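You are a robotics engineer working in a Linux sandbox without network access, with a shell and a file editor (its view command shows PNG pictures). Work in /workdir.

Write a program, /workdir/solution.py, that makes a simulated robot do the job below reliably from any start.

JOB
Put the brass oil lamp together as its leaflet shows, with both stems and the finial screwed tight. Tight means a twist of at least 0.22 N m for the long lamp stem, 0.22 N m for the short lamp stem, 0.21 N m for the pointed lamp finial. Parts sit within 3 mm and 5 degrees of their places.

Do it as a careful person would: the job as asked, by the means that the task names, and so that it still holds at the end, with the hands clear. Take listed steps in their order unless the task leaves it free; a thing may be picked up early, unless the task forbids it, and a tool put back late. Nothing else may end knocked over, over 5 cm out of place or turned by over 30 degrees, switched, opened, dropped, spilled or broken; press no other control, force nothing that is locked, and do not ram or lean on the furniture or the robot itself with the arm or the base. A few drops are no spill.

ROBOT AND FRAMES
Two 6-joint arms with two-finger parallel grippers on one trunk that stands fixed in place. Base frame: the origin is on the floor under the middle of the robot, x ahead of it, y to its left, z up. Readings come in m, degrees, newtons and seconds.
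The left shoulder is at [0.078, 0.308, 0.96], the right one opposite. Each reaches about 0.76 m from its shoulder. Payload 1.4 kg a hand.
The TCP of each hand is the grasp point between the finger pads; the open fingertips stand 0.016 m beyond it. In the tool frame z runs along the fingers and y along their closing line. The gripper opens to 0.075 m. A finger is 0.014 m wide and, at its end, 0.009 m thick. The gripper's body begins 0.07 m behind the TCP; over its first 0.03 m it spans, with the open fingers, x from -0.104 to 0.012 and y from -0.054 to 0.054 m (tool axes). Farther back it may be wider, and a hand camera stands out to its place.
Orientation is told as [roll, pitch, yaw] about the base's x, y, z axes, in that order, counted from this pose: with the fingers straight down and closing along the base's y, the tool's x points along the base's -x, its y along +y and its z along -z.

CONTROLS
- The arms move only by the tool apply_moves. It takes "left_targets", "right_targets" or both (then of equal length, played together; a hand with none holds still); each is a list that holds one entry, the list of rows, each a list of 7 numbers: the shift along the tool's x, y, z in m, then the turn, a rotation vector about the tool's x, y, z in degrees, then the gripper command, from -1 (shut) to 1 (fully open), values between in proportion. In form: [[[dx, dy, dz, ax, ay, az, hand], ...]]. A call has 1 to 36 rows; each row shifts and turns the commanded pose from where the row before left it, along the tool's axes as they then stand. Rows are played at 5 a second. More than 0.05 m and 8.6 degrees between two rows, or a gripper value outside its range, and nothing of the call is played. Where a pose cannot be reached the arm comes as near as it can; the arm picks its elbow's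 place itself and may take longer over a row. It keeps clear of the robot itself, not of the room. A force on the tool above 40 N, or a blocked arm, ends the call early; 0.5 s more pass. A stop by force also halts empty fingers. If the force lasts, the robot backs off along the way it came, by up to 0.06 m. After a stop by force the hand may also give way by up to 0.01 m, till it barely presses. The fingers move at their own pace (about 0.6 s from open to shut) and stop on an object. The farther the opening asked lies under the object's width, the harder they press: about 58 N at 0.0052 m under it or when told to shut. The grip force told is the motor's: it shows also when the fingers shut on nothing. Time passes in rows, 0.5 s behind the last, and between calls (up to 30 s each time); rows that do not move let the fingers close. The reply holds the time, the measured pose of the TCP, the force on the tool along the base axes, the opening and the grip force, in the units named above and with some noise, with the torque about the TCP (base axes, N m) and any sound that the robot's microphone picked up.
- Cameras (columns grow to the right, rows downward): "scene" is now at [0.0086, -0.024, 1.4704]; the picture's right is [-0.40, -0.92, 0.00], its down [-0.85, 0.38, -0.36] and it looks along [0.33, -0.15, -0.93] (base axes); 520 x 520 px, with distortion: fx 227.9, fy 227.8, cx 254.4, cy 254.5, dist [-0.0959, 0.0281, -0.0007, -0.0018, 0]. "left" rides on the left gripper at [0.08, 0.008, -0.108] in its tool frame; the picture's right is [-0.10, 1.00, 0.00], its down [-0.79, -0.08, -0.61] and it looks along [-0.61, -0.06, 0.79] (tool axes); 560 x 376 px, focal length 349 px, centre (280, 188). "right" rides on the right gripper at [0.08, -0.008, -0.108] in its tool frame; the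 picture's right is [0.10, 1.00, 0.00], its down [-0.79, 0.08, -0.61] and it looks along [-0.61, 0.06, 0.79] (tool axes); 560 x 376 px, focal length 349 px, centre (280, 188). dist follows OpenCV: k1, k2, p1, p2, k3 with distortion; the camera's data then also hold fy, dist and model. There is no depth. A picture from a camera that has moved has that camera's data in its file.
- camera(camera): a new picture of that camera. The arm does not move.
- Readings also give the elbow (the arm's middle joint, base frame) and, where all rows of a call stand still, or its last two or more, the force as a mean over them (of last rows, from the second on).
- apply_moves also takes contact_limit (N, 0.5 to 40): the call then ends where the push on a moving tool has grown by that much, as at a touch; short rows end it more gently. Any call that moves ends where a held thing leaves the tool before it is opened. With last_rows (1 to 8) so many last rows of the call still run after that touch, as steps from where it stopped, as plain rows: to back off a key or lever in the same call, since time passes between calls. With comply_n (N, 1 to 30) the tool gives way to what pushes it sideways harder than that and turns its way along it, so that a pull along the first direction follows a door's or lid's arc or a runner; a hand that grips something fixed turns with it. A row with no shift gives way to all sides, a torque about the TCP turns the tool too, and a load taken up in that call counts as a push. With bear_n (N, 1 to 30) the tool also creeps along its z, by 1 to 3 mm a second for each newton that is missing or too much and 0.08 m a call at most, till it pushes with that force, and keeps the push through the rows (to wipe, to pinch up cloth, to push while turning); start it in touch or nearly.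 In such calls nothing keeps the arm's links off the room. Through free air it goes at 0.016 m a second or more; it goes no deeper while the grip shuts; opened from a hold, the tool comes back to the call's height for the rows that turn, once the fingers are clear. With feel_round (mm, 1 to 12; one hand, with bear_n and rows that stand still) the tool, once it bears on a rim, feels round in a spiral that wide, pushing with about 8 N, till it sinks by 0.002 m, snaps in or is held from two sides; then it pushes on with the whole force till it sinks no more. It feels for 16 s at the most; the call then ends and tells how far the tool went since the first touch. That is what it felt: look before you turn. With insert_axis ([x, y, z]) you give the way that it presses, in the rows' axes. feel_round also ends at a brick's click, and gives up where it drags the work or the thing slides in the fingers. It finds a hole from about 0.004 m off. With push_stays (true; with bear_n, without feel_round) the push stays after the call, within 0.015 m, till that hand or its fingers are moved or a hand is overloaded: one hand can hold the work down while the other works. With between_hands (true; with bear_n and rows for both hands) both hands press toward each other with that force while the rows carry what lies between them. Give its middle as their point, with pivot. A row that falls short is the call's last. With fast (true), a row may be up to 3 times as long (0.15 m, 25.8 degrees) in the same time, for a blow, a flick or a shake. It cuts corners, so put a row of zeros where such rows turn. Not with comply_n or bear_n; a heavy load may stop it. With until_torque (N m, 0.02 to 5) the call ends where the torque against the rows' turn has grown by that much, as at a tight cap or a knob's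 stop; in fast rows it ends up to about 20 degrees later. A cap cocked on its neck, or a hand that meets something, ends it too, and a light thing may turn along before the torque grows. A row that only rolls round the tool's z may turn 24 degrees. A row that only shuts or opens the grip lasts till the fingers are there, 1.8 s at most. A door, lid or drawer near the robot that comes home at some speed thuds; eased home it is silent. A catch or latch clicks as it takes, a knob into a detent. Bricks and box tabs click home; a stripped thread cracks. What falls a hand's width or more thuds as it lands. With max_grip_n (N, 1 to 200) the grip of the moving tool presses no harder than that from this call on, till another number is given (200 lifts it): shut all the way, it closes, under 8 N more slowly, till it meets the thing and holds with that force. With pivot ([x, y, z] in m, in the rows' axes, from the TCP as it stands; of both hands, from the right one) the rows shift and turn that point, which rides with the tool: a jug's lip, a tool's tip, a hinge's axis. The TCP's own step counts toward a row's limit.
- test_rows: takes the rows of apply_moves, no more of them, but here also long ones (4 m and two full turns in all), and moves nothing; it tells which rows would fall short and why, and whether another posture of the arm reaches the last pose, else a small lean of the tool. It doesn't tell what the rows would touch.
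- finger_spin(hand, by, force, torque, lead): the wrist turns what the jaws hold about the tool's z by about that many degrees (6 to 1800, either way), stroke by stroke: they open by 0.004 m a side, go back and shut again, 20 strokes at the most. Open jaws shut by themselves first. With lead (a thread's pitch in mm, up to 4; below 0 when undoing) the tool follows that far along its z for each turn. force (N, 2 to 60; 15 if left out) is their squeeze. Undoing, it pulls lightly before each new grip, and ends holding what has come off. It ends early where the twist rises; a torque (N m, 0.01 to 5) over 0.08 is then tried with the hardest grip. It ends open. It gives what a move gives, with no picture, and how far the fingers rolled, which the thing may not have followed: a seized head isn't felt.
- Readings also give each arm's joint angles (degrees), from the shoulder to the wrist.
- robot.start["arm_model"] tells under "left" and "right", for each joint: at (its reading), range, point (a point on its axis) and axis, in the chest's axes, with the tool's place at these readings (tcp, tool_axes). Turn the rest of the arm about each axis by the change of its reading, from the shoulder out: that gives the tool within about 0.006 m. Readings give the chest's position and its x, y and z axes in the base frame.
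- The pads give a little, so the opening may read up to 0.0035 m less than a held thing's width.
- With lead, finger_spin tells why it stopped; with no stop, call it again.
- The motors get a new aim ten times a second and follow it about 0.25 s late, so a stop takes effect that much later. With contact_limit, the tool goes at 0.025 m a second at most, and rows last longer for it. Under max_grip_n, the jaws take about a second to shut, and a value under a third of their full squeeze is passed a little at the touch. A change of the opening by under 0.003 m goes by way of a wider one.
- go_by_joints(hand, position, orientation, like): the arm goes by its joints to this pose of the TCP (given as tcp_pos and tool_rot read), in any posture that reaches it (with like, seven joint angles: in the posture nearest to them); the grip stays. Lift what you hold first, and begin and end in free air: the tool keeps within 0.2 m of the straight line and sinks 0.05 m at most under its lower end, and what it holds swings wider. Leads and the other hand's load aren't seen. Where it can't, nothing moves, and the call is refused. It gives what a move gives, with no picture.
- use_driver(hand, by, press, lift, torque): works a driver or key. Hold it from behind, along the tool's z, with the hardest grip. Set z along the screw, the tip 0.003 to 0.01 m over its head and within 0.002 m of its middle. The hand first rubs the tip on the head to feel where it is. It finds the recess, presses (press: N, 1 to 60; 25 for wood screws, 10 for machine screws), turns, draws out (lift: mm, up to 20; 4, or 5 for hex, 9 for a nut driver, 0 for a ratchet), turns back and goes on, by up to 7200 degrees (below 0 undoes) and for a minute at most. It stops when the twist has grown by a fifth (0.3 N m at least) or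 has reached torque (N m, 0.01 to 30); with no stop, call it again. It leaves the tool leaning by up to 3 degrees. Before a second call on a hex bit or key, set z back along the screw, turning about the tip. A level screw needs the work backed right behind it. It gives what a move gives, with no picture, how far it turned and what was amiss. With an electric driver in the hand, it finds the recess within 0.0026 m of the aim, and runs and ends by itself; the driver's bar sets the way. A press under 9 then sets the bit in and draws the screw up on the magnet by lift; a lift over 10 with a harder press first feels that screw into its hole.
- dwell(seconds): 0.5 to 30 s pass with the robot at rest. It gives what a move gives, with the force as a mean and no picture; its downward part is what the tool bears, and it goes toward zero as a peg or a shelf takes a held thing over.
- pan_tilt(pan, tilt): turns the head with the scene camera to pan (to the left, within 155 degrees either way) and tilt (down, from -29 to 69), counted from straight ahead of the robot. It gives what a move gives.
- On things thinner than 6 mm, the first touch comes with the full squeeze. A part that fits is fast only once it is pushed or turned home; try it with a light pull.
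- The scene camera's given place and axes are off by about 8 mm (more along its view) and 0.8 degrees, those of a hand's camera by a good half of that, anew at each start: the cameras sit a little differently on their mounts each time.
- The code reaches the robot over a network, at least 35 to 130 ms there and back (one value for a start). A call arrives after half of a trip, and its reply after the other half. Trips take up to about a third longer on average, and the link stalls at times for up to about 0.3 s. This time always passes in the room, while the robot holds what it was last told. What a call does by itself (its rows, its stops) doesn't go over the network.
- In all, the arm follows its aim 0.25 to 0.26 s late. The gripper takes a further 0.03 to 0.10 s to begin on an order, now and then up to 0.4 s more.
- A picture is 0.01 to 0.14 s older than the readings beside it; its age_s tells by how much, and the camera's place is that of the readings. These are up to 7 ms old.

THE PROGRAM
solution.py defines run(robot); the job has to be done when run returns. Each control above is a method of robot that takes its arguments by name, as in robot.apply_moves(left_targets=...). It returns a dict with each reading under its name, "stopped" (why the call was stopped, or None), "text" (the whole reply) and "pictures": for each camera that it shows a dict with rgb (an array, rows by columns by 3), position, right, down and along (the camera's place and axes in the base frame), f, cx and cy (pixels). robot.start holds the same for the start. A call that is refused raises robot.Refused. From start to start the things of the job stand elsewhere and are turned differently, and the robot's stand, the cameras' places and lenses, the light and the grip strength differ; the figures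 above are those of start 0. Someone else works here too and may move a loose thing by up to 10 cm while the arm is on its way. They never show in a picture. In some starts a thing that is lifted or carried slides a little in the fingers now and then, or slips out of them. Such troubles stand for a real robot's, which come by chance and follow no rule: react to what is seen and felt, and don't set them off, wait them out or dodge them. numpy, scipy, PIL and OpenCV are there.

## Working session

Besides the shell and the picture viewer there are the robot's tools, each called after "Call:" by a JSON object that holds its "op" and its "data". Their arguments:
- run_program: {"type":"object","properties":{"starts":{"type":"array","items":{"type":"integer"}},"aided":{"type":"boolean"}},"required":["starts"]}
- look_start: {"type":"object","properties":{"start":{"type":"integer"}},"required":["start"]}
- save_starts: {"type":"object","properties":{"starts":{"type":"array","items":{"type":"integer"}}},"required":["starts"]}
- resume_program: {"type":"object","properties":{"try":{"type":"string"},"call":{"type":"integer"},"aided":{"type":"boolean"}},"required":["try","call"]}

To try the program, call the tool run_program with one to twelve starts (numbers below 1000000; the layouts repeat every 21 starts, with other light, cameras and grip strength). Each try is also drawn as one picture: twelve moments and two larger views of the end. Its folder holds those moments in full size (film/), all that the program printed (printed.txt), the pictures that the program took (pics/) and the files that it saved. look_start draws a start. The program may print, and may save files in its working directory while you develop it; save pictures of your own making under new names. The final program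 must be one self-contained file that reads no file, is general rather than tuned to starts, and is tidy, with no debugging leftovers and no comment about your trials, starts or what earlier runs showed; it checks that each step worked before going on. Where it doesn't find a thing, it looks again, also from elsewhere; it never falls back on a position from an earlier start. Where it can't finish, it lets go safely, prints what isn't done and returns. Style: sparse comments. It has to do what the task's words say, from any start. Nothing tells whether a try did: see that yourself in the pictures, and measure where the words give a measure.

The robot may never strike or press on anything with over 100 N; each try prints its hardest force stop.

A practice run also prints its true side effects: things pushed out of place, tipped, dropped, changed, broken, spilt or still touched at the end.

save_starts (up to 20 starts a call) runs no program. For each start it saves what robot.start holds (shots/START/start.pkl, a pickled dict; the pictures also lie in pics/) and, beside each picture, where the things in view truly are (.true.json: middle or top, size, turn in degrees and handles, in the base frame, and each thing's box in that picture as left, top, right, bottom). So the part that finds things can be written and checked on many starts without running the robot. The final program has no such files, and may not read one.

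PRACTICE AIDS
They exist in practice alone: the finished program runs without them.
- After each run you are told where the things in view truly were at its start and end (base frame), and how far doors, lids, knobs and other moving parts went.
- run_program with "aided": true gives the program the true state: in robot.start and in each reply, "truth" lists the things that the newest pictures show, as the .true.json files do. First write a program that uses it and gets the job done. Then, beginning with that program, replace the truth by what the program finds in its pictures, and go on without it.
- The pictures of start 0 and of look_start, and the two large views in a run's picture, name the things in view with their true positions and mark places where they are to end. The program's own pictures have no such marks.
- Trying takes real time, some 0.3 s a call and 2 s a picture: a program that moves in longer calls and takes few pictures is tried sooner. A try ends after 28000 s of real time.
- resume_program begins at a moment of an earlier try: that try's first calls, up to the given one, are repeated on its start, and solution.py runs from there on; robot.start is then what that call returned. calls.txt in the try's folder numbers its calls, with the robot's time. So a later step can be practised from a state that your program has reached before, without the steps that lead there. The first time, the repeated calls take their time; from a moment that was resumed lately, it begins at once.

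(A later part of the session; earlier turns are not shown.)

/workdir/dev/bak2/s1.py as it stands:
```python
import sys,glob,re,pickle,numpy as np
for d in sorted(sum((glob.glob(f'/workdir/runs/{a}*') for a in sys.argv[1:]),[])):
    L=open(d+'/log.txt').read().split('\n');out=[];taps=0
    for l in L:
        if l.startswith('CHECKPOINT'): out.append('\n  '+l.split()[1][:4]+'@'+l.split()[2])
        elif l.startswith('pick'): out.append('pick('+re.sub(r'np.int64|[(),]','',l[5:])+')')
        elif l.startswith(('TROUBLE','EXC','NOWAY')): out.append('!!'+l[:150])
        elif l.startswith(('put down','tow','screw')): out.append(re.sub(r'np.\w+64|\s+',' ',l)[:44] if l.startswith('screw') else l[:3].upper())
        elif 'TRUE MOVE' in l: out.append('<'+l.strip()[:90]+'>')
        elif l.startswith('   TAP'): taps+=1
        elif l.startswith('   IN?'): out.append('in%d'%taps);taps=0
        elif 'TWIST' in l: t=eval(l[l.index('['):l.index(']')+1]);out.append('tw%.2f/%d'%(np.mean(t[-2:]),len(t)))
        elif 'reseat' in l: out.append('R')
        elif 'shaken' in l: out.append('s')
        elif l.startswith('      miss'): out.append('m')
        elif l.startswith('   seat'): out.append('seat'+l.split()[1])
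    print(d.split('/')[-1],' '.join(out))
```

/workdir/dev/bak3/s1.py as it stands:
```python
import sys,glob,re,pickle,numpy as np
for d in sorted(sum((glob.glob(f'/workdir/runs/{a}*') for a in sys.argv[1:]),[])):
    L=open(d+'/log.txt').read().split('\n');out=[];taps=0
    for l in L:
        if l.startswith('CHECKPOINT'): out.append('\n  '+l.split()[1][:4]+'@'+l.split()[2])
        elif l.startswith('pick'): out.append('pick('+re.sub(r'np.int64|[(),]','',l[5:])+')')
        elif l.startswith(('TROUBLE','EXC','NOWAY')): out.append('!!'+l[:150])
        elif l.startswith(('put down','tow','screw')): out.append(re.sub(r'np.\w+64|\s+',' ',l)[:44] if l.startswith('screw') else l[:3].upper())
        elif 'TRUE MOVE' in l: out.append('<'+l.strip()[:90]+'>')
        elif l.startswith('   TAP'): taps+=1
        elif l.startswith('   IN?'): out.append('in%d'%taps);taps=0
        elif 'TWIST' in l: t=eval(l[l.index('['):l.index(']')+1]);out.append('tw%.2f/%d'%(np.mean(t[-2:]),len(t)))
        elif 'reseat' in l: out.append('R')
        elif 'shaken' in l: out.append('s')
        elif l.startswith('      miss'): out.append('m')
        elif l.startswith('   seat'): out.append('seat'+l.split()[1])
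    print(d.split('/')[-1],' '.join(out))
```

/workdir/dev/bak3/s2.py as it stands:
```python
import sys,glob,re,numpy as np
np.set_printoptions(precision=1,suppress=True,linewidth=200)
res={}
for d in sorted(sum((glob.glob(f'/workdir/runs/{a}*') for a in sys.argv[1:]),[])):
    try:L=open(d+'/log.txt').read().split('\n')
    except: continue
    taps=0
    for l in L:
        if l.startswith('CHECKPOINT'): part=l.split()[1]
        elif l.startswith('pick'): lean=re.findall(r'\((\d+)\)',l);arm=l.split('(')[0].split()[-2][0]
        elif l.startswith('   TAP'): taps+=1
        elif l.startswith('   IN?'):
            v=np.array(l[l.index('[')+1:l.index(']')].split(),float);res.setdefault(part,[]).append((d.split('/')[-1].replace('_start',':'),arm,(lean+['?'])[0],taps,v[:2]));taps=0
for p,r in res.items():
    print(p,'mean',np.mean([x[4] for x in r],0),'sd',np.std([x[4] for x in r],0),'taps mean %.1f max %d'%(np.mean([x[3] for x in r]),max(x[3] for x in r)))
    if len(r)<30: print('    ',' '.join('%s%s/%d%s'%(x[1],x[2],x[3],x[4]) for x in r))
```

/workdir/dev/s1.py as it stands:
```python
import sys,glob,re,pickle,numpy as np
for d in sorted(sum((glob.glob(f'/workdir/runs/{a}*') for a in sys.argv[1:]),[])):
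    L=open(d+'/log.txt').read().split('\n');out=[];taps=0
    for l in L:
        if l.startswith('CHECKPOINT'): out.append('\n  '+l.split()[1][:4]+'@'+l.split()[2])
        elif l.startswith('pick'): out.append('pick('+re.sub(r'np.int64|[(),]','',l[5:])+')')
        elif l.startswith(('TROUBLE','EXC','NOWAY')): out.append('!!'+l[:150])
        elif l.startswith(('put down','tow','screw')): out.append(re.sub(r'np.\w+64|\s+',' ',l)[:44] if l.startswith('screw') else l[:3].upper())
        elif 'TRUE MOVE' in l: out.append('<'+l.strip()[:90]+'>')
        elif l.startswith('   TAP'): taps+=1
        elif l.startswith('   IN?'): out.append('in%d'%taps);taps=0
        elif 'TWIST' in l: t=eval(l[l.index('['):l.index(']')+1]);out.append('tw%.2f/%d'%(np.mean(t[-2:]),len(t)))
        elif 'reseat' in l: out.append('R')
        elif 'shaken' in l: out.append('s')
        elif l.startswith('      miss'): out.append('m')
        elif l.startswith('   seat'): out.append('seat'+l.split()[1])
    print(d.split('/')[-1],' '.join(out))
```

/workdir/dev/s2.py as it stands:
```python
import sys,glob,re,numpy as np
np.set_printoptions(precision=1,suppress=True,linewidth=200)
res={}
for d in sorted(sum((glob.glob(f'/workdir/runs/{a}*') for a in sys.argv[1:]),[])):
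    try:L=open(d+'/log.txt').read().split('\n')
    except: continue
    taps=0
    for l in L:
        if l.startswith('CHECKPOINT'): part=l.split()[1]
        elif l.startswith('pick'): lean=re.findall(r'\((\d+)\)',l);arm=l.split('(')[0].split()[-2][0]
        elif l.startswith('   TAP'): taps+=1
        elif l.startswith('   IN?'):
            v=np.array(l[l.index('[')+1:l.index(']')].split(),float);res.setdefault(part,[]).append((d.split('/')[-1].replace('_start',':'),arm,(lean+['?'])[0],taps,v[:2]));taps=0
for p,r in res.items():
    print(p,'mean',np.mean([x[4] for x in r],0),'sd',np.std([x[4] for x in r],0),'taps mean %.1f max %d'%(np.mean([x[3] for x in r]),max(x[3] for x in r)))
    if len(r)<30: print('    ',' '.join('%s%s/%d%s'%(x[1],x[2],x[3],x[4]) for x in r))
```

Call:
{"op": "run_program", "data": {"starts": [15,17,19,3,10,20,4,14], "aided": true}}

```text
start 15: the program ran to its end; ended at 1082 s after 621 calls; force stops 0; side effects: none; picture: runs/029_start15/film.png
truly, at the start (base frame, m): lamp foot middle [0.554, -0.174, 0.773], turned 70.0 degrees; round drip dish middle [0.779, -0.136, 0.744], turned -44.0 degrees; ribbed lamp bead middle [0.372, -0.032, 0.745], turned 54.0 degrees; spouted oil dish middle [0.713, -0.29, 0.745], turned -35.0 degrees; long lamp stem middle [0.438, 0.087, 0.79], turned -92.0 degrees; short lamp stem middle [0.708, -0.033, 0.777], turned -72.0 degrees; pointed lamp finial middle [0.466, -0.053, 0.762], turned 121.0 degrees; red sweet box right inner wall middle [0.327, 0.126, 0.731], turned to 0.0 degrees (shut 90.0, open 0.0); red sweet box right front ear middle [0.206, 0.119, 0.731], turned to -0.0 degrees (shut 90.0, open 0.0); red sweet box right wall top middle [0.302, 0.151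, 0.731], turned to 0.0 degrees (shut 90.0, open 0.0); red sweet box right outer wall middle [0.276, 0.176, 0.731], turned to -0.0 degrees (shut 90.0, open 0.0); red sweet box right back ear middle [0.333, 0.247, 0.731], turned to 0.0 degrees (shut 90.0, open 0.0); red sweet box front wall middle [0.123, 0.201, 0.731], turned to 0.0 degrees (shut 90.0, open 0.0); red sweet box middle [0.187, 0.265, 0.731], turned -45.0 degrees; red sweet box back wall middle [0.252, 0.33, 0.731], turned to -0.0 degrees (shut 90.0, open 0.0); red sweet box right lid wing middle [0.391, 0.319, 0.731], turned to 0.0 degrees (shut 90.0, open 0.0)
truly, at the end (base frame, m): lamp foot middle [0.554, -0.175, 0.773], turned 70.0 degrees; round drip dish middle [0.555, -0.175, 0.79], turned -10.0 degrees; ribbed lamp bead middle [0.555, -0.175, 0.897], turned 23.0 degrees; spouted oil dish middle [0.552, -0.179, 0.979], turned -30.0 degrees; long lamp stem middle [0.554, -0.175, 0.864], turned 38.0 degrees; short lamp stem middle [0.554, -0.175, 0.959], turned 92.0 degrees; pointed lamp finial middle [0.554, -0.175, 1.026], turned 74.0 degrees; red sweet box left lid wing middle [0.241, 0.469, 0.731], turned to 0.0 degrees (shut 90.0, open 0.0); red sweet box left back ear middle [0.169, 0.411, 0.731], turned to 0.0 degrees (shut 90.0, open 0.0); red sweet box lid middle [0.316, 0.393, 0.731], turned to -0.0 degrees (shut 90.0, open 0.0); red sweet box back wall middle [0.252, 0.33, 0.731], turned to -0.0 degrees (shut 90.0, open 0.0); fennel candy box middle [0.028, 0.587, 0.739], turned -40.0 degrees; red sweet box tuck flap middle [0.377, 0.454, 0.731], turned to -0.0 degrees (shut 90.0, open 0.0); red sweet box middle [0.187, 0.265, 0.731], turned -45.0 degrees; coconut fudge bar middle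 [-0.042, 0.516, 0.738], turned -44.0 degrees; leaflet middle [0.13, 0.773, 0.863], turned -45.0 degrees
truly, parts that move: red sweet box right inner wall turns from 90 (shut) to 0 (open) degrees: 0 at the start, 0 to 0 on the way, 0 at the end; red sweet box right front ear turns from 90 (shut) to 0 (open) degrees: -0 at the start, -0 to -0 on the way, -0 at the end; red sweet box right wall top turns from 90 (shut) to 0 (open) degrees: 0 at the start, 0 to 0 on the way, 0 at the end; red sweet box right outer wall turns from 90 (shut) to 0 (open) degrees: -0 at the start, -0 to -0 on the way, -0 at the end; red sweet box right back ear turns from 90 (shut) to 0 (open) degrees: 0 at the start, 0 to 0 on the way, 0 at the end; red sweet box front wall turns from 90 (shut) to 0 (open) degrees: 0 at the start, 0 to 0 on the way, 0 at the end; red sweet box back wall turns from 90 (shut) to 0 (open) degrees: -0 at the start, -0 to -0 on the way, -0 at the end; red sweet box right lid wing turns from 90 (shut) to 0 (open) degrees: 0 at the start, 0 to 0 on the way, 0 at the end
trouble: drip dish the hand does not come to its place
trouble: short stem the short stem does not look as it should
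DONE t=1082

start 17: the program ran to its end; ended at 959 s after 518 calls; force stops 0; side effects: none; picture: runs/029_start17/film.png
truly, at the start (base frame, m): lamp foot middle [0.502, -0.17, 0.773], turned -45.0 degrees; round drip dish middle [0.7, -0.127, 0.744], turned -42.0 degrees; ribbed lamp bead middle [0.566, 0.011, 0.745], turned 35.0 degrees; spouted oil dish middle [0.576, -0.294, 0.745], turned -46.0 degrees; long lamp stem middle [0.31, 0.003, 0.79], turned -16.0 degrees; short lamp stem middle [0.444, -0.261, 0.777], turned -11.0 degrees; pointed lamp finial middle [0.404, 0.053, 0.762], turned 124.0 degrees; red sweet box right inner wall middle [0.291, 0.09, 0.731], turned to 0.0 degrees (shut 90.0, open 0.0); red sweet box right wall top middle [0.266, 0.115, 0.731], turned to 0.0 degrees (shut 90.0, open 0.0); red sweet box right outer wall middle [0.241, 0.141, 0.731], turned to -0.0 degrees (shut 90.0, open 0.0); red sweet box right back ear middle [0.298, 0.211, 0.731], turned to 0.0 degrees (shut 90.0, open 0.0); red sweet box right front ear middle [0.17, 0.084, 0.731], turned to -0.0 degrees (shut 90.0, open 0.0); red sweet box right lid wing middle [0.356, 0.283, 0.731], turned to 0.0 degrees (shut 90.0, open 0.0); red sweet box middle [0.152, 0.23, 0.731], turned -45.0 degrees; red sweet box back wall middle [0.217, 0.295, 0.731], turned to -0.0 degrees (shut 90.0, open 0.0); red sweet box lid middle [0.28, 0.358, 0.731], turned to -0.0 degrees (shut 90.0, open 0.0)
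truly, at the end (base frame, m): lamp foot middle [0.502, -0.17, 0.773], turned -45.0 degrees; round drip dish middle [0.502, -0.17, 0.79], turned -51.0 degrees; ribbed lamp bead middle [0.502, -0.17, 0.897], turned 21.0 degrees; spouted oil dish middle [0.499, -0.174, 0.979], turned -34.0 degrees; long lamp stem middle [0.502, -0.17, 0.864], turned 117.0 degrees; short lamp stem middle [0.502, -0.17, 0.959], turned 145.0 degrees; pointed lamp finial middle [0.502, -0.17, 1.026], turned 75.0 degrees; red sweet box left lid wing middle [0.206, 0.434, 0.731], turned to 0.0 degrees (shut 90.0, open 0.0); red sweet box lid middle [0.28, 0.358, 0.731], turned to -0.0 degrees (shut 90.0, open 0.0); red sweet box tuck flap middle [0.341, 0.419, 0.731], turned to -0.0 degrees (shut 90.0, open 0.0); leaflet middle [0.095, 0.738, 0.863], turned -45.0 degrees; fennel candy box middle [-0.007, 0.552, 0.739], turned -40.0 degrees; red sweet box back wall middle [0.217, 0.295, 0.731], turned to -0.0 degrees (shut 90.0, open 0.0); coconut fudge bar middle [-0.078, 0.481, 0.738], turned -44.0 degrees; red sweet box middle [0.152, 0.23, 0.731], turned -45.0 degrees; red sweet box right lid wing middle [0.356, 0.283, 0.731], turned to 0.0 degrees (shut 90.0, open 0.0)
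truly, parts that move: red sweet box right inner wall turns from 90 (shut) to 0 (open) degrees: 0 at the start, 0 to 0 on the way, 0 at the end; red sweet box right wall top turns from 90 (shut) to 0 (open) degrees: 0 at the start, 0 to 0 on the way, 0 at the end; red sweet box right outer wall turns from 90 (shut) to 0 (open) degrees: -0 at the start, -0 to -0 on the way, -0 at the end; red sweet box right back ear turns from 90 (shut) to 0 (open) degrees: 0 at the start, 0 to 0 on the way, 0 at the end; red sweet box right front ear turns from 90 (shut) to 0 (open) degrees: -0 at the start, -0 to -0 on the way, -0 at the end; red sweet box right lid wing turns from 90 (shut) to 0 (open) degrees: 0 at the start, 0 to 0 on the way, 0 at the end; red sweet box back wall turns from 90 (shut) to 0 (open) degrees: -0 at the start, -0 to -0 on the way, -0 at the end; red sweet box lid turns from 90 (shut) to 0 (open) degrees: -0 at the start, -0 to -0 on the way, -0 at the end
DONE t=959

start 19: the program ran to its end; ended at 875 s after 487 calls; force stops 0; side effects: none; picture: runs/029_start19/film.png
truly, at the start (base frame, m): lamp foot middle [0.464, -0.146, 0.773], turned 146.0 degrees; round drip dish middle [0.666, -0.175, 0.744], turned -133.0 degrees; ribbed lamp bead middle [0.362, -0.039, 0.745], turned 124.0 degrees; spouted oil dish middle [0.574, -0.294, 0.745], turned 51.0 degrees; long lamp stem middle [0.434, 0.006, 0.79], turned 165.0 degrees; short lamp stem middle [0.397, 0.085, 0.777], turned -155.0 degrees; pointed lamp finial middle [0.314, -0.11, 0.762], turned -134.0 degrees; red sweet box tuck flap middle [0.306, 0.454, 0.731], turned to -0.0 degrees (shut 90.0, open 0.0); red sweet box lid middle [0.245, 0.393, 0.731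], turned to -0.0 degrees (shut 90.0, open 0.0); red sweet box right lid wing middle [0.32, 0.319, 0.731], turned to 0.0 degrees (shut 90.0, open 0.0); red sweet box left lid wing middle [0.17, 0.469, 0.731], turned to 0.0 degrees (shut 90.0, open 0.0); red sweet box back wall middle [0.181, 0.33, 0.731], turned to -0.0 degrees (shut 90.0, open 0.0); red sweet box right back ear middle [0.263, 0.247, 0.731], turned to 0.0 degrees (shut 90.0, open 0.0); red sweet box middle [0.117, 0.265, 0.731], turned -45.0 degrees; red sweet box right outer wall middle [0.206, 0.176, 0.731], turned to -0.0 degrees (shut 90.0, open 0.0); red sweet box right wall top middle [0.231, 0.151, 0.731], turned to 0.0 degrees (shut 90.0, open 0.0)
truly, at the end (base frame, m): lamp foot middle [0.464, -0.146, 0.773], turned 146.0 degrees; round drip dish middle [0.465, -0.146, 0.79], turned -120.0 degrees; ribbed lamp bead middle [0.464, -0.146, 0.897], turned 106.0 degrees; spouted oil dish middle [0.468, -0.147, 0.979], turned 72.0 degrees; long lamp stem middle [0.464, -0.146, 0.864], turned -46.0 degrees; short lamp stem middle [0.464, -0.146, 0.959], turned -16.0 degrees; pointed lamp finial middle [0.464, -0.146, 1.026], turned -170.0 degrees; red sweet box left lid wing middle [0.17, 0.469, 0.731], turned to 0.0 degrees (shut 90.0, open 0.0); red sweet box lid middle [0.245, 0.393, 0.731], turned to -0.0 degrees (shut 90.0, open 0.0); red sweet box tuck flap middle [0.306, 0.454, 0.731], turned to -0.0 degrees (shut 90.0, open 0.0); red sweet box back wall middle [0.181, 0.33, 0.731], turned to -0.0 degrees (shut 90.0, open 0.0); red sweet box right lid wing middle [0.32, 0.319, 0.731], turned to 0.0 degrees (shut 90.0, open 0.0); fennel candy box middle [-0.042, 0.587, 0.739], turned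 -40.0 degrees; leaflet middle [0.059, 0.773, 0.863], turned -45.0 degrees; red sweet box middle [0.117, 0.265, 0.731], turned -45.0 degrees; red sweet box right back ear middle [0.263, 0.247, 0.731], turned to 0.0 degrees (shut 90.0, open 0.0)
truly, parts that move: red sweet box tuck flap turns from 90 (shut) to 0 (open) degrees: -0 at the start, -0 to -0 on the way, -0 at the end; red sweet box lid turns from 90 (shut) to 0 (open) degrees: -0 at the start, -0 to -0 on the way, -0 at the end; red sweet box right lid wing turns from 90 (shut) to 0 (open) degrees: 0 at the start, 0 to 0 on the way, 0 at the end; red sweet box left lid wing turns from 90 (shut) to 0 (open) degrees: 0 at the start, 0 to 0 on the way, 0 at the end; red sweet box back wall turns from 90 (shut) to 0 (open) degrees: -0 at the start, -0 to -0 on the way, -0 at the end; red sweet box right back ear turns from 90 (shut) to 0 (open) degrees: 0 at the start, 0 to 0 on the way, 0 at the end; red sweet box right outer wall turns from 90 (shut) to 0 (open) degrees: -0 at the start, -0 to -0 on the way, -0 at the end; red sweet box right wall top turns from 90 (shut) to 0 (open) degrees: 0 at the start, 0 to 0 on the way, 0 at the end
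DONE t=875

start 3: the program ran to its end; ended at 969 s after 526 calls; force stops 0; side effects: none; picture: runs/029_start3/film.png
truly, at the start (base frame, m): lamp foot middle [0.496, -0.139, 0.773], turned 76.0 degrees; round drip dish middle [0.704, -0.073, 0.744], turned -54.0 degrees; ribbed lamp bead middle [0.451, 0.11, 0.745], turned -81.0 degrees; spouted oil dish middle [0.638, -0.271, 0.745], turned -163.0 degrees; long lamp stem middle [0.317, 0.035, 0.79], turned -1.0 degrees; short lamp stem middle [0.419, 0.033, 0.777], turned -122.0 degrees; pointed lamp finial middle [0.564, -0.012, 0.762], turned 107.0 degrees; red sweet box lid middle [0.28, 0.429, 0.731], turned to -0.0 degrees (shut 90.0, open 0.0); red sweet box tuck flap middle [0.341, 0.49, 0.731], turned to -0.0 degrees (shut 90.0, open 0.0); red sweet box left lid wing middle [0.206, 0.504, 0.731], turned to 0.0 degrees (shut 90.0, open 0.0); red sweet box back wall middle [0.217, 0.365, 0.731], turned to -0.0 degrees (shut 90.0, open 0.0); red sweet box right lid wing middle [0.356, 0.354, 0.731], turned to 0.0 degrees (shut 90.0, open 0.0); red sweet box right back ear middle [0.298, 0.282, 0.731], turned to 0.0 degrees (shut 90.0, open 0.0); red sweet box middle [0.152, 0.301, 0.731], turned -45.0 degrees; red sweet box right outer wall middle [0.241, 0.211, 0.731], turned to -0.0 degrees (shut 90.0, open 0.0); red sweet box right wall top middle [0.266, 0.186, 0.731], turned to 0.0 degrees (shut 90.0, open 0.0)
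truly, at the end (base frame, m): lamp foot middle [0.496, -0.14, 0.773], turned 75.0 degrees; round drip dish middle [0.496, -0.139, 0.79], turned -64.0 degrees; ribbed lamp bead middle [0.495, -0.139, 0.897], turned -104.0 degrees; spouted oil dish middle [0.494, -0.136, 0.979], turned -160.0 degrees; long lamp stem middle [0.496, -0.14, 0.864], turned 135.0 degrees; short lamp stem middle [0.496, -0.14, 0.959], turned 17.0 degrees; pointed lamp finial middle [0.496, -0.14, 1.026], turned 101.0 degrees; red sweet box left lid wing middle [0.206, 0.504, 0.731], turned to 0.0 degrees (shut 90.0, open 0.0); red sweet box lid middle [0.28, 0.429, 0.731], turned to -0.0 degrees (shut 90.0, open 0.0); red sweet box back wall middle [0.217, 0.365, 0.731], turned to -0.0 degrees (shut 90.0, open 0.0); red sweet box tuck flap middle [0.341, 0.49, 0.731], turned to -0.0 degrees (shut 90.0, open 0.0); red sweet box middle [0.152, 0.301, 0.731], turned -45.0 degrees; red sweet box right lid wing middle [0.356, 0.354, 0.731], turned to 0.0 degrees (shut 90.0, open 0.0); red sweet box right back ear middle [0.298, 0.282, 0.731], turned to 0.0 degrees (shut 90.0, open 0.0); leaflet middle [0.095, 0.809, 0.863], turned -45.0 degrees; red sweet box right outer wall middle [0.241, 0.211, 0.731], turned to -0.0 degrees (shut 90.0, open 0.0)
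truly, parts that move: red sweet box lid turns from 90 (shut) to 0 (open) degrees: -0 at the start, -0 to -0 on the way, -0 at the end; red sweet box tuck flap turns from 90 (shut) to 0 (open) degrees: -0 at the start, -0 to -0 on the way, -0 at the end; red sweet box left lid wing turns from 90 (shut) to 0 (open) degrees: 0 at the start, 0 to 0 on the way, 0 at the end; red sweet box back wall turns from 90 (shut) to 0 (open) degrees: -0 at the start, -0 to -0 on the way, -0 at the end; red sweet box right lid wing turns from 90 (shut) to 0 (open) degrees: 0 at the start, 0 to 0 on the way, 0 at the end; red sweet box right back ear turns from 90 (shut) to 0 (open) degrees: 0 at the start, 0 to 0 on the way, 0 at the end; red sweet box right outer wall turns from 90 (shut) to 0 (open) degrees: -0 at the start, -0 to -0 on the way, -0 at the end; red sweet box right wall top turns from 90 (shut) to 0 (open) degrees: 0 at the start, 0 to 0 on the way, 0 at the end
DONE t=969

start 10: the program ran to its end; ended at 1004 s after 533 calls; force stops 0; side effects: none; picture: runs/029_start10/film.png
truly, at the start (base frame, m): lamp foot middle [0.466, -0.058, 0.773], turned -47.0 degrees; round drip dish middle [0.649, -0.115, 0.744], turned -33.0 degrees; ribbed lamp bead middle [0.367, -0.131, 0.745], turned 29.0 degrees; spouted oil dish middle [0.613, -0.302, 0.745], turned 43.0 degrees; long lamp stem middle [0.562, -0.212, 0.79], turned 26.0 degrees; short lamp stem middle [0.414, 0.113, 0.777], turned 42.0 degrees; pointed lamp finial middle [0.39, 0.027, 0.762], turned -80.0 degrees; red sweet box right inner wall middle [0.256, 0.126, 0.731], turned to 0.0 degrees (shut 90.0, open 0.0); red sweet box right wall top middle [0.231, 0.151, 0.731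], turned to 0.0 degrees (shut 90.0, open 0.0); red sweet box right outer wall middle [0.206, 0.176, 0.731], turned to -0.0 degrees (shut 90.0, open 0.0); red sweet box right back ear middle [0.263, 0.247, 0.731], turned to 0.0 degrees (shut 90.0, open 0.0); red sweet box right lid wing middle [0.32, 0.319, 0.731], turned to 0.0 degrees (shut 90.0, open 0.0); red sweet box middle [0.117, 0.265, 0.731], turned -45.0 degrees; red sweet box back wall middle [0.181, 0.33, 0.731], turned to -0.0 degrees (shut 90.0, open 0.0); red sweet box lid middle [0.245, 0.393, 0.731], turned to -0.0 degrees (shut 90.0, open 0.0); leaflet middle [0.708, 0.112, 0.863], turned -44.0 degrees
truly, at the end (base frame, m): lamp foot middle [0.466, -0.058, 0.773], turned -47.0 degrees; round drip dish middle [0.466, -0.058, 0.79], turned -21.0 degrees; ribbed lamp bead middle [0.466, -0.059, 0.897], turned 27.0 degrees; spouted oil dish middle [0.47, -0.059, 0.979], turned 69.0 degrees; long lamp stem middle [0.466, -0.058, 0.864], turned -149.0 degrees; short lamp stem middle [0.466, -0.058, 0.959], turned -175.0 degrees; pointed lamp finial middle [0.466, -0.058, 1.026], turned -108.0 degrees; red sweet box left lid wing middle [0.17, 0.469, 0.731], turned to 0.0 degrees (shut 90.0, open 0.0); red sweet box lid middle [0.245, 0.393, 0.731], turned to -0.0 degrees (shut 90.0, open 0.0); red sweet box tuck flap middle [0.306, 0.454, 0.731], turned to -0.0 degrees (shut 90.0, open 0.0); red sweet box back wall middle [0.181, 0.33, 0.731], turned to -0.0 degrees (shut 90.0, open 0.0); red sweet box right lid wing middle [0.32, 0.319, 0.731], turned to 0.0 degrees (shut 90.0, open 0.0); red sweet box middle [0.117, 0.265, 0.731], turned -45.0 degrees; fennel candy box middle [-0.042, 0.587, 0.739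], turned -40.0 degrees; red sweet box right back ear middle [0.263, 0.247, 0.731], turned to 0.0 degrees (shut 90.0, open 0.0); leaflet middle [0.059, 0.773, 0.863], turned -45.0 degrees
truly, parts that move: red sweet box right inner wall turns from 90 (shut) to 0 (open) degrees: 0 at the start, 0 to 0 on the way, 0 at the end; red sweet box right wall top turns from 90 (shut) to 0 (open) degrees: 0 at the start, 0 to 0 on the way, 0 at the end; red sweet box right outer wall turns from 90 (shut) to 0 (open) degrees: -0 at the start, -0 to -0 on the way, -0 at the end; red sweet box right back ear turns from 90 (shut) to 0 (open) degrees: 0 at the start, 0 to 0 on the way, 0 at the end; red sweet box right lid wing turns from 90 (shut) to 0 (open) degrees: 0 at the start, 0 to 0 on the way, 0 at the end; red sweet box back wall turns from 90 (shut) to 0 (open) degrees: -0 at the start, -0 to -0 on the way, -0 at the end; red sweet box lid turns from 90 (shut) to 0 (open) degrees: -0 at the start, -0 to -0 on the way, -0 at the end; red sweet box tuck flap turns from 90 (shut) to 0 (open) degrees: -0 at the start, -0 to -0 on the way, -0 at the end
DONE t=1004

start 20: the program ran to its end; ended at 929 s after 516 calls; force stops 0; side effects: none; picture: runs/029_start20/film.png
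truly, at the start (base frame, m): lamp foot middle [0.397, -0.186, 0.773], turned 87.0 degrees; round drip dish middle [0.592, -0.327, 0.744], turned -83.0 degrees; ribbed lamp bead middle [0.401, -0.033, 0.745], turned 177.0 degrees; spouted oil dish middle [0.414, -0.355, 0.745], turned 53.0 degrees; long lamp stem middle [0.61, -0.178, 0.79], turned 167.0 degrees; short lamp stem middle [0.529, -0.08, 0.777], turned -128.0 degrees; pointed lamp finial middle [0.52, 0.074, 0.762], turned -44.0 degrees; red sweet box left front ear middle [0.38, 0.471, 0.731], turned to -0.0 degrees (shut 90.0, open 0.0); red sweet box front wall middle [0.379, 0.355, 0.731], turned to 0.0 degrees (shut 90.0, open 0.0); red sweet box left outer wall middle [0.47, 0.481, 0.731], turned to -0.0 degrees (shut 90.0, open 0.0); red sweet box middle [0.47, 0.355, 0.731], turned -90.0 degrees; red sweet box right front ear middle [0.38, 0.239, 0.731], turned to -0.0 degrees (shut 90.0, open 0.0); red sweet box left wall top middle [0.47, 0.517, 0.731], turned to 0.0 degrees (shut 90.0, open 0.0); red sweet box left inner wall middle [0.47, 0.552, 0.731], turned to 0.0 degrees (shut 90.0, open 0.0); red sweet box right outer wall middle [0.47, 0.229, 0.731], turned to -0.0 degrees (shut 90.0, open 0.0); red sweet box left back ear middle [0.56, 0.471, 0.731], turned to 0.0 degrees (shut 90.0, open 0.0)
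truly, at the end (base frame, m): lamp foot middle [0.396, -0.186, 0.773], turned 85.0 degrees; round drip dish middle [0.396, -0.186, 0.79], turned -62.0 degrees; ribbed lamp bead middle [0.396, -0.186, 0.897], turned 156.0 degrees; spouted oil dish middle [0.401, -0.187, 0.979], turned 79.0 degrees; long lamp stem middle [0.396, -0.186, 0.864], turned -23.0 degrees; short lamp stem middle [0.396, -0.186, 0.959], turned 43.0 degrees; pointed lamp finial middle [0.396, -0.186, 1.026], turned -84.0 degrees; red sweet box left front ear middle [0.38, 0.471, 0.731], turned to -0.0 degrees (shut 90.0, open 0.0); red sweet box front wall middle [0.379, 0.355, 0.731], turned to 0.0 degrees (shut 90.0, open 0.0); peanut brittle bar middle [0.385, 0.695, 0.738], turned -93.0 degrees; red sweet box left wall top middle [0.47, 0.517, 0.731], turned to 0.0 degrees (shut 90.0, open 0.0); red sweet box left outer wall middle [0.47, 0.481, 0.731], turned to -0.0 degrees (shut 90.0, open 0.0); red sweet box left inner wall middle [0.47, 0.552, 0.731], turned to 0.0 degrees (shut 90.0, open 0.0); red sweet box middle [0.47, 0.355, 0.731], turned -90.0 degrees; red sweet box right front ear middle [0.38, 0.239, 0.731], turned to -0.0 degrees (shut 90.0, open 0.0); coconut fudge bar middle [0.485, 0.695, 0.738], turned -89.0 degrees
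truly, parts that move: red sweet box left front ear turns from 90 (shut) to 0 (open) degrees: -0 at the start, -0 to -0 on the way, -0 at the end; red sweet box front wall turns from 90 (shut) to 0 (open) degrees: 0 at the start, 0 to 0 on the way, 0 at the end; red sweet box left outer wall turns from 90 (shut) to 0 (open) degrees: -0 at the start, -0 to -0 on the way, -0 at the end; red sweet box right front ear turns from 90 (shut) to 0 (open) degrees: -0 at the start, -0 to -0 on the way, -0 at the end; red sweet box left wall top turns from 90 (shut) to 0 (open) degrees: 0 at the start, 0 to 0 on the way, 0 at the end; red sweet box left inner wall turns from 90 (shut) to 0 (open) degrees: 0 at the start, 0 to 0 on the way, 0 at the end; red sweet box right outer wall turns from 90 (shut) to 0 (open) degrees: -0 at the start, -0 to -0 on the way, -0 at the end; red sweet box left back ear turns from 90 (shut) to 0 (open) degrees: 0 at the start, 0 to 0 on the way, 0 at the end
DONE t=929

start 4: the program ran to its end; ended at 984 s after 538 calls; force stops 0; side effects: none; picture: runs/029_start4/film.png
truly, at the start (base frame, m): lamp foot middle [0.493, -0.2, 0.773], turned 108.0 degrees; round drip dish middle [0.745, -0.214, 0.744], turned -122.0 degrees; ribbed lamp bead middle [0.642, -0.108, 0.745], turned -170.0 degrees; spouted oil dish middle [0.614, -0.328, 0.745], turned -19.0 degrees; long lamp stem middle [0.39, 0.08, 0.79], turned 121.0 degrees; short lamp stem middle [0.461, 0.061, 0.777], turned 175.0 degrees; pointed lamp finial middle [0.483, -0.033, 0.762], turned 119.0 degrees; red sweet box tuck flap middle [0.341, 0.419, 0.731], turned to -0.0 degrees (shut 90.0, open 0.0); red sweet box lid middle [0.28, 0.358,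 0.731], turned to -0.0 degrees (shut 90.0, open 0.0); red sweet box left lid wing middle [0.206, 0.434, 0.731], turned to 0.0 degrees (shut 90.0, open 0.0); red sweet box back wall middle [0.217, 0.295, 0.731], turned to -0.0 degrees (shut 90.0, open 0.0); red sweet box right lid wing middle [0.356, 0.283, 0.731], turned to 0.0 degrees (shut 90.0, open 0.0); red sweet box right back ear middle [0.298, 0.211, 0.731], turned to 0.0 degrees (shut 90.0, open 0.0); red sweet box middle [0.152, 0.23, 0.731], turned -45.0 degrees; red sweet box right outer wall middle [0.241, 0.141, 0.731], turned to -0.0 degrees (shut 90.0, open 0.0); red sweet box right wall top middle [0.266, 0.115, 0.731], turned to 0.0 degrees (shut 90.0, open 0.0)
truly, at the end (base frame, m): lamp foot middle [0.494, -0.2, 0.773], turned 108.0 degrees; round drip dish middle [0.494, -0.199, 0.79], turned -114.0 degrees; ribbed lamp bead middle [0.494, -0.2, 0.897], turned -155.0 degrees; spouted oil dish middle [0.493, -0.204, 0.979], turned -8.0 degrees; long lamp stem middle [0.494, -0.2, 0.864], turned -113.0 degrees; short lamp stem middle [0.494, -0.2, 0.959], turned -54.0 degrees; pointed lamp finial middle [0.494, -0.2, 1.026], turned 20.0 degrees; red sweet box left lid wing middle [0.206, 0.434, 0.731], turned to 0.0 degrees (shut 90.0, open 0.0); red sweet box lid middle [0.28, 0.358, 0.731], turned to -0.0 degrees (shut 90.0, open 0.0); red sweet box tuck flap middle [0.341, 0.419, 0.731], turned to -0.0 degrees (shut 90.0, open 0.0); leaflet middle [0.095, 0.738, 0.863], turned -45.0 degrees; fennel candy box middle [-0.007, 0.552, 0.739], turned -40.0 degrees; red sweet box back wall middle [0.217, 0.295, 0.731], turned to -0.0 degrees (shut 90.0, open 0.0); coconut fudge bar middle [-0.078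, 0.481, 0.738], turned -44.0 degrees; red sweet box middle [0.152, 0.23, 0.731], turned -45.0 degrees; red sweet box right lid wing middle [0.356, 0.283, 0.731], turned to 0.0 degrees (shut 90.0, open 0.0)
truly, parts that move: red sweet box tuck flap turns from 90 (shut) to 0 (open) degrees: -0 at the start, -0 to -0 on the way, -0 at the end; red sweet box lid turns from 90 (shut) to 0 (open) degrees: -0 at the start, -0 to -0 on the way, -0 at the end; red sweet box left lid wing turns from 90 (shut) to 0 (open) degrees: 0 at the start, 0 to 0 on the way, 0 at the end; red sweet box back wall turns from 90 (shut) to 0 (open) degrees: -0 at the start, -0 to -0 on the way, -0 at the end; red sweet box right lid wing turns from 90 (shut) to 0 (open) degrees: 0 at the start, 0 to 0 on the way, 0 at the end; red sweet box right back ear turns from 90 (shut) to 0 (open) degrees: 0 at the start, 0 to 0 on the way, 0 at the end; red sweet box right outer wall turns from 90 (shut) to 0 (open) degrees: -0 at the start, -0 to -0 on the way, -0 at the end; red sweet box right wall top turns from 90 (shut) to 0 (open) degrees: 0 at the start, 0 to 0 on the way, 0 at the end
DONE t=984

start 14: the program ran to its end; ended at 1168 s after 669 calls; force stops 0; side effects: none; picture: runs/029_start14/film.png
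truly, at the start (base frame, m): lamp foot middle [0.529, -0.156, 0.773], turned -29.0 degrees; round drip dish middle [0.765, -0.137, 0.744], turned -147.0 degrees; ribbed lamp bead middle [0.566, 0.047, 0.745], turned 50.0 degrees; spouted oil dish middle [0.643, -0.274, 0.745], turned -56.0 degrees; long lamp stem middle [0.347, 0.007, 0.79], turned -160.0 degrees; short lamp stem middle [0.453, -0.006, 0.777], turned -37.0 degrees; pointed lamp finial middle [0.426, 0.094, 0.762], turned 119.0 degrees; red sweet box right inner wall middle [0.327, 0.126, 0.731], turned to 0.0 degrees (shut 90.0, open 0.0); red sweet box right wall top middle [0.302, 0.151, 0.731], turned to 0.0 degrees (shut 90.0, open 0.0); red sweet box right outer wall middle [0.276, 0.176, 0.731], turned to -0.0 degrees (shut 90.0, open 0.0); red sweet box right front ear middle [0.206, 0.119, 0.731], turned to -0.0 degrees (shut 90.0, open 0.0); red sweet box right back ear middle [0.333, 0.247, 0.731], turned to 0.0 degrees (shut 90.0, open 0.0); red sweet box middle [0.187, 0.265, 0.731], turned -45.0 degrees; red sweet box front wall middle [0.123, 0.201, 0.731], turned to 0.0 degrees (shut 90.0, open 0.0); red sweet box right lid wing middle [0.391, 0.319, 0.731], turned to 0.0 degrees (shut 90.0, open 0.0); red sweet box back wall middle [0.252, 0.33, 0.731], turned to -0.0 degrees (shut 90.0, open 0.0)
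truly, at the end (base frame, m): lamp foot middle [0.529, -0.156, 0.773], turned -29.0 degrees; round drip dish middle [0.529, -0.156, 0.79], turned -158.0 degrees; ribbed lamp bead middle [0.529, -0.155, 0.897], turned 28.0 degrees; spouted oil dish middle [0.526, -0.159, 0.979], turned -51.0 degrees; long lamp stem middle [0.529, -0.156, 0.864], turned -24.0 degrees; short lamp stem middle [0.529, -0.156, 0.959], turned 106.0 degrees; pointed lamp finial middle [0.529, -0.156, 1.026], turned 17.0 degrees; red sweet box left lid wing middle [0.241, 0.469, 0.731], turned to 0.0 degrees (shut 90.0, open 0.0); red sweet box left back ear middle [0.169, 0.411, 0.731], turned to 0.0 degrees (shut 90.0, open 0.0); red sweet box lid middle [0.316, 0.393, 0.731], turned to -0.0 degrees (shut 90.0, open 0.0); red sweet box back wall middle [0.252, 0.33, 0.731], turned to -0.0 degrees (shut 90.0, open 0.0); fennel candy box middle [0.028, 0.587, 0.739], turned -40.0 degrees; red sweet box tuck flap middle [0.377, 0.454, 0.731], turned to -0.0 degrees (shut 90.0, open 0.0); red sweet box middle [0.187, 0.265, 0.731], turned -45.0 degrees; leaflet middle [0.13, 0.773, 0.863], turned -45.0 degrees; red sweet box right lid wing middle [0.391, 0.319, 0.731], turned to 0.0 degrees (shut 90.0, open 0.0)
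truly, parts that move: red sweet box right inner wall turns from 90 (shut) to 0 (open) degrees: 0 at the start, 0 to 0 on the way, 0 at the end; red sweet box right wall top turns from 90 (shut) to 0 (open) degrees: 0 at the start, 0 to 0 on the way, 0 at the end; red sweet box right outer wall turns from 90 (shut) to 0 (open) degrees: -0 at the start, -0 to -0 on the way, -0 at the end; red sweet box right front ear turns from 90 (shut) to 0 (open) degrees: -0 at the start, -0 to -0 on the way, -0 at the end; red sweet box right back ear turns from 90 (shut) to 0 (open) degrees: 0 at the start, 0 to 0 on the way, 0 at the end; red sweet box front wall turns from 90 (shut) to 0 (open) degrees: 0 at the start, 0 to 0 on the way, 0 at the end; red sweet box right lid wing turns from 90 (shut) to 0 (open) degrees: 0 at the start, 0 to 0 on the way, 0 at the end; red sweet box back wall turns from 90 (shut) to 0 (open) degrees: -0 at the start, -0 to -0 on the way, -0 at the end
trouble: finial the finial does not go on the stud
DONE t=1168
```

```bash
cd /workdir/dev; python3 s1.py 029 | cut -c1-260; python3 s2.py 029; sed -n '/CHECKPOINT finial/,/screw/p' ../runs/029_start14/log.txt | cut -c1-200 | grep -v '^\[.*look' | head -90
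```

```text
029_start10 
  drip@19 pick(drip dish right 0 35) in1 seat-0.5 
  long@45 pick(long stem right 0 25) in1 screw right 35 95.88543409496681 -34.1145659 tw0.40/5 seat-0.6 
  bead@151 pick(bead right 0 25) in3 seat-0.8 
  shor@181 pick(short stem right 0 25) in1 screw right 40 90.93929587477717 -29.0607041 tw0.40/6 seat-1.3 
  oil@292 pick(oil dish right 0 30) in2 seat-0.8 
  fini@323 pick(finial right -10 30) in2 screw right 40 81.1849999291367 -18.81500007 tw0.41/14 seat-0.7
029_start14 
  drip@19 TOW <[32] TRUE MOVE round drip dish [0.765, -0.137, 0.744] [0.677, -0.123, 0.744] 0> pick(drip dish right 15 40) in1 seat-0.2 
  long@61 pick(long stem right 0 25) in1 screw right 35 82.59790052760845 -47.4020994 tw0.42/6 seat-0.0 
  bead@179 pick(bead right 10 35) in1 seat0.4 
  shor@207 pick(short stem right 0 25) in1 screw right 45 77.61797230696496 -42.3820276 tw0.40/8 seat0.0 
  oil@329 pick(oil dish right 0 35) in1 seat0.5 
  fini@355 pick(finial right 0 30) !!TROUBLE the finial does not go on the stud PUT pick(finial right 0 30) in46 screw right 50 72.5359142704128 -37.46408572 tw0.38/10 seat-0.3
029_start15 
  drip@19 TOW !!TROUBLE the hand does not come to its place <[31] TRUE MOVE round drip dish [0.784, -0.136, 0.744] [0.77, -0.135, 0.763] 26> <[32] TRUE MOVE round drip dish [0.77, -0.135, 0.763] [0.762, -0.138, 0.744] 0> TOW <[45] TRUE MOVE round drip dish [0.
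  long@77 pick(long stem right 0 25) in2 screw right 35 74.16863996264863 -50.8313600 tw0.42/6 seat-0.3 
  bead@198 pick(bead right 0 25) in1 seat-0.2 
  shor@223 pick(short stem right -15 60) !!TROUBLE the short stem does not look as it should pick(short stem right -10 60) PUT pick(short stem right -10 45) in4 screw right 45 69.31529017575707 -40.6847098 tw0.44/8 seat-0.7 
  oil@391 pick(oil dish right 0 50) in1 seat-0.9 
  fini@417 pick(finial right 0 35) in2 screw right 55 69.26872556957821 -40.7312744 tw0.39/20 seat-0.2
029_start17 
  drip@19 pick(drip dish right 10 45) in1 seat-0.4 
  long@45 pick(long stem right 0 25) in1 screw right 35 81.95865728169812 -48.0413427 tw0.42/5 seat-0.4 
  bead@151 pick(bead right 0 30) in1 seat-0.0 
  shor@179 pick(short stem right 15 30) in1 screw right 40 76.96501668694097 -43.0349833 tw0.40/9 seat-0.4 
  oil@303 pick(oil dish right 0 25) in1 seat0.5 
  fini@330 pick(finial right 0 25) in1 screw right 50 72.17698768986534 -37.8230123 tw0.40/6 seat-0.1
029_start19 
  drip@19 pick(drip dish right 0 35) in3 seat-0.4 
  long@49 pick(long stem right 0 25) in3 screw right 35 86.3034696290319 -43.69653037 tw0.40/7 seat-0.4 
  bead@156 pick(bead right 0 25) in1 seat-0.4 
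  shor@183 pick(short stem right 0 25) in1 screw right 40 86.50791237556557 -43.4920876 tw0.41/6 seat-0.8 
  oil@288 pick(oil dish right 0 25) in2 seat-0.3 
  fini@317 pick(finial right 5 25) in1 screw right 45 76.40771164563482 -33.5922883 tw0.39/10 seat-0.1
029_start20 
  drip@19 pick(drip dish right 0 25) in1 seat-0.3 
  long@44 pick(long stem right 0 25) in1 screw right 35 84.2782474001496 -45.72175259 tw0.43/6 seat-0.7 
  bead@154 pick(bead right 0 25) in3 seat-0.5 
  shor@186 pick(short stem right -15 25) in2 screw right 35 84.21957516838305 -45.7804248 tw0.42/7 seat-0.8 
  oil@291 pick(oil dish right 0 25) in3 seat-0.4 
  fini@320 pick(finial right 0 30) in1 screw right 35 64.45477473997767 -30.5452252 tw0.42/10 seat-0.1
029_start3 
  drip@19 pick(drip dish right 10 50) in1 seat-0.1 
  long@44 pick(long stem right 0 25) in1 screw right 35 85.67612907570657 -44.3238709 tw0.42/6 seat-0.3 
  bead@149 pick(bead right 0 25) in1 seat-0.5 
  shor@178 m pick(short stem right 0 25) in1 screw right 40 80.58851096212288 -39.4114890 tw0.42/6 seat-0.2 
  oil@305 pick(oil dish right 0 30) in1 seat-0.1 
  fini@333 pick(finial right -20 30) in1 screw right 50 75.40412324662486 -34.5958767 tw0.38/9 seat0.1
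029_start4 
  drip@19 pick(drip dish right -5 50) in2 seat-0.0 
  long@47 pick(long stem right 0 25) in1 screw right 35 77.51976276900467 -52.4802372 tw0.46/5 seat0.1 
  bead@159 pick(bead right -25 30) in5 seat0.2 
  shor@194 pick(short stem right 0 25) in1 screw right 35 77.20630369456913 -52.7936963 tw0.41/7 seat0.5 
  oil@302 pick(oil dish right 0 25) in4 seat0.7 
  fini@333 pick(finial right 0 25) in1 screw right 35 62.12097450740505 -37.8790254 tw0.40/6 seat0.7
drip mean [-0.2  0.3] sd [0.4 0.5] taps mean 1.5 max 3
     r35/1[-0.   0.1] r40/1[-0.7  0. ] r40/2[-0.4 -0. ] r45/1[-0.4  0.7] r35/3[0.4 0.2] r25/1[ 0.3 -0.3] r50/1[-0.8  1.3] r50/2[-0.2  0.4]
long mean [-0.4  0.2] sd [0.6 0.2] taps mean 1.4 max 3
     r25/1[-0.   0.4] r25/1[-0.3  0.1] r25/2[-0.5  0.3] r25/1[-0.1  0.2] r25/3[0.  0.1] r25/1[0.4 0.1] r25/1[-1.6  0.6] r25/1[-0.9 -0.1]
bead mean [-0.6 -0. ] sd [0.6 0.4] taps mean 2.0 max 5
     r25/3[ 0.1 -0.1] r35/1[-0.9  0.5] r25/1[-0.1 -0.5] r30/1[-0.3 -0.3] r25/1[-0.6  0.1] r25/3[-0.6 -0.2] r25/1[-2.   0.7] r30/5[-0.5 -0.6]
short mean [0.4 0.3] sd [0.5 0.4] taps mean 1.5 max 4
     r25/1[0.8 0.6] r25/1[ 0.1 -0.1] r45/4[0.3 0.3] r30/1[-0.2  0.2] r25/1[-0.3 -0.1] r25/2[1.3 0.2] r25/1[1.  1.1] r25/1[0.4 0.1]
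oil mean [-0.6  0.4] sd [0.5 0.4] taps mean 1.9 max 4
     r30/2[-0.2  1. ] r35/1[-1.4  0.2] r50/1[0.1 0.7] r25/1[-1.   0.1] r25/2[-1.2 -0.2] r25/3[-0.6  0.1] r30/1[-0.5  0.4] r25/4[-0.1  0.5]
finial mean [0.9 0.3] sd [0.5 0.3] taps mean 6.9 max 46
     r30/2[0.2 0.3] r30/46[1.7 0.1] r35/2[ 0.5 -0.1] r25/1[1.6 0.3] r25/1[0.8 0.2] r30/1[0.5 0.5] r30/1[1.2 0.9] r25/1[ 0.5 -0.1]
CHECKPOINT finial 355
pick finial right 0 (np.int64(30),)
[368] shut t=641 tcp [422.4  95.6 748.1] aim- [-1.  -0.7 -0.4] [-0.  -0.   0.1] F [-1.2  0.1 -0.2] M [0.03, -0.07, 0.02] op 30.6 g 53.9
      in hand [-1.3 -0.   1.3] lean 30.0 side 0.0 op 30.6
      in hand [-1.6  0.1  1.2] lean 29.5 side -0.1 op 30.6
      in hand [0.5 0.1 4.6] lean 26.9 side 0.0 op 30.3
      in hand [0.2 0.2 5.2] lean 25.0 side -0.2 op 30.3
   TAP [-1.   0.2  0.4] [-0.4  0.2 -1.2] [4.6 1.2 7.3]
   TAP [0.3 1.2 3.5] [ 0.2  1.7 -1.5] [5.9 0.8 9.2]
   TAP [-0.7  0.4 -0. ] [-0.6  0.9 -0.7] [-1.5 -0.9  0. ]
   TAP [0.8 1.1 3.1] [ 0.6  1.1 -1.1] [5.3 2.  8.4]
      in hand [0.  0.2 5.3] lean 24.2 side -0.2 op 30.3
   TAP [-2.6  1.3  1.2] [-1.6  0.4 -0.6] [5.7 2.5 7.9]
   TAP [-4.   0.1 -0.4] [-3.7  1.1 -0.9] [4.3 2.  8.2]
   TAP [-4.   1.3 -0. ] [-3.9  1.8 -1. ] [-7.  -2.6 -1.3]
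   TAP [-3.4  0.3 -0.2] [-3.4 -0.3 -0.8] [6.1 1.8 8.4]
      in hand [0.  0.2 5.3] lean 23.9 side -0.3 op 30.3
   TAP [-3.2  0.8  0.5] [-2.5  0.5 -1. ] [ 3.2 -0.1 11.2]
   TAP [-6.   1.6  0.1] [-5.7  1.  -0.7] [-6.5 -1.9 -0.3]
   TAP [-2.7 -0.6 -0. ] [-2.6 -0.4 -1. ] [4.3 1.8 8.9]
   TAP [-3.   1.3 -0.1] [-2.7  0.6 -0.8] [3.8 1.5 9. ]
      in hand [0.  0.2 5.2] lean 23.8 side -0.2 op 30.3
   TAP [-5.4  0.5  0.6] [-4.8  0.1 -0.6] [4.7 1.3 9.5]
   TAP [-4.9 -0.5 -0.5] [-4.7 -0.4 -1.1] [2.3 0.9 9.6]
   TAP [-6.   1.6 -0.4] [-5.8  0.6 -0.7] [ 4.2  1.7 10.9]
   TAP [-5.4 -1.5 -0.5] [-5.2 -1.5 -1.3] [-0.1  0.2 10.2]
      in hand [0.  0.3 5.2] lean 23.7 side -0.3 op 30.3
   TAP [-4.2 -1.   0.3] [-3.6 -1.2 -1. ] [-8.2 -3.   4.4]
   TAP [-4.9 -1.2  0.3] [-4.7 -0.7 -0.7] [ 0.7 -1.5 12.4]
   TAP [-5.5 -0.5 -0.4] [-5.4 -0.4 -1.2] [-0.3 -0.3 14.4]
   TAP [-5.2 -0.  -0. ] [-5.1 -0.  -1.2] [ 0.6 -0.6 12.4]
      in hand [0.1 0.3 5.2] lean 23.6 side -0.2 op 30.3
   TAP [-6.6  0.2  0.3] [-6.1 -0.1 -0.9] [ 0.1 -0.3 14.8]
   TAP [-6.4 -0.1 -0.5] [-6.1  0.4 -1.2] [-1.5 -0.5 14.4]
   TAP [-5.4  1.9 -0.2] [-5.2  1.4 -0.7] [ 0.8  0.6 13.1]
   TAP [-7.2 -0.7 -0.5] [-7.1 -0.6 -0.9] [-1.9  0.  14.8]
      in hand [0.1 0.3 5.2] lean 23.5 side -0.3 op 30.3
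   TAP [-7.   1.4  0.1] [-6.   0.7 -1.7] [-10.3  -3.1  13.1]
   TAP [-6.4  0.3 -0.6] [-5.8  0.6 -1.1] [-2.3 -1.3 16.3]
   TAP [-5.6  0.7 -0.9] [-5.3  0.7 -1.4] [-3.  -1.3 17.4]
   TAP [-5.4  1.5 -0.5] [-5.4  1.1 -1.5] [-3.2 -0.8 16.4]
      in hand [0.2 0.3 5.1] lean 23.4 side -0.3 op 30.3
   TAP [-6.2  1.4 -0.1] [-5.9  1.5 -1.3] [-4.   0.2 17.3]
   TAP [-5.8  1.6 -1. ] [-5.2  1.3 -1.8] [-10.2  -2.8  14.2]
   TAP [-5.6  0.9 -0.7] [-5.3  0.5 -1.4] [-9.  -2.5 12.8]
   TAP [-5.1  0.2 -1. ] [-5.   0.  -1.3] [-4.2 -1.6 17.6]
      in hand [0.2 0.3 5.1] lean 23.3 side -0.2 op 30.3
   TAP [-4.8  1.5 -0.4] [-4.7  1.4 -1.5] [-4.4 -1.8 18.3]
   TAP [-5.7 -0.4 -0.7] [-5.4  0.2 -1.5] [-4.7 -1.1 17.5]
   TAP [-5.2  0.6 -1.2] [-4.9  0.9 -2.1] [-5.5 -1.4 19.8]
   TAP [-4.6  1.3 -1. ] [-4.5  0.8 -1.4] [-4.9 -1.1 18.5]
      in hand [0.2 0.3 5.1] lean 23.1 side -0.2 op 30.3
   TAP [-4.5  1.5 -0.6] [-4.4  1.4 -1.4] [-9.5 -2.8 15.1]
   TAP [-4.2  2.2 -0.7] [-4.   2.  -1.8] [-5.2 -2.  20.2]
   TAP [-4.1  1.1 -0.6] [-4.   0.6 -1.2] [-4.  -0.9 17.7]
   TAP [-3.8  0.  -1.1] [-3.6  0.5 -2. ] [-5.9 -1.1 20.4]
      in hand [0.3 0.3 5.1] lean 23.0 side -0.3 op 30.3
   TAP [-3.3  1.5 -0.8] [-3.   0.9 -2.3] [-5.4 -1.4 19.4]
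   TAP [-3.2 -0.4 -1.5] [-3.  -0.4 -1.9] [-5.5 -1.6 16.5]
   TAP [-3.   0.7 -1.6] [-2.5  1.4 -2.4] [-4.8 -1.7 18.4]
   TAP [-2.6  0.7 -1.3] [-2.5  0.6 -1.5] [-2.7 -0.9 16.3]
      in hand [0.3 0.3 5. ] lean 22.9 side -0.3 op 30.3
   TAP [-2.3  1.3 -1. ] [-1.7  0.6 -1.8] [-4.1  0.7 18.2]
TROUBLE the finial does not go on the stud
put down [450.  -75.  727.5] [0. 0. 1.] (np.int64(-20), np.float64(0.0))
      in hand [1.4 0.1 4.7] lean 23.1 side 0.4 op 30.3
      in hand [1.9 0.1 4.1] lean 23.4 side -0.2 op 30.3
  [485] apply_moves stopped: stopped in row 7 (right hand): the force on the tool changed by as much as was asked; the commanded pose now lies on the row's line, as far along as t
[485] set down t=806 tcp [449.1 -75.2 752.9] aim- [-3.2  2.   1.9] [-0.6  0.4  0.6] F [-5.7 -2.6  0.7] M [-0.14, -0.09, -0.05] op 30.3 g 52.0
pick finial right 0 (np.int64(30),)
[499] shut t=824 tcp [449.2 -80.3 746.4] aim- [-1.2  3.1  0.7] [ 0.7 -0.2 -0. ] F [-3.2 -1.3 -0.6] M [0.06, -0.01, 0.0] op 31.2 g 54.2
      in hand [-3.4  0.   1.1] lean 29.4 side -0.5 op 31.2
      in hand [-2.9  0.2  0.4] lean 28.8 side -0.3 op 31.2
      in hand [-3.   0.1  0.6] lean 28.5 side -0.2 op 30.9
      in hand [-3.8  0.2  1. ] lean 27.8 side -0.3 op 30.9
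   TAP [ 2.3  0.3 -0.2] [ 1.9 -0.7 -4.6] [ 5.4  1.5 -0.4]
      in hand [-3.7  0.2  1.3] lean 26.4 side -0.1 op 30.8
   IN? [ 1.7  0.1 -5. ] [8.8 2.  4.7] ([0.529, -0.156, 1.033], 41.0, 0)
screw right 50 72.5359142704128 -37.4640857295872
```

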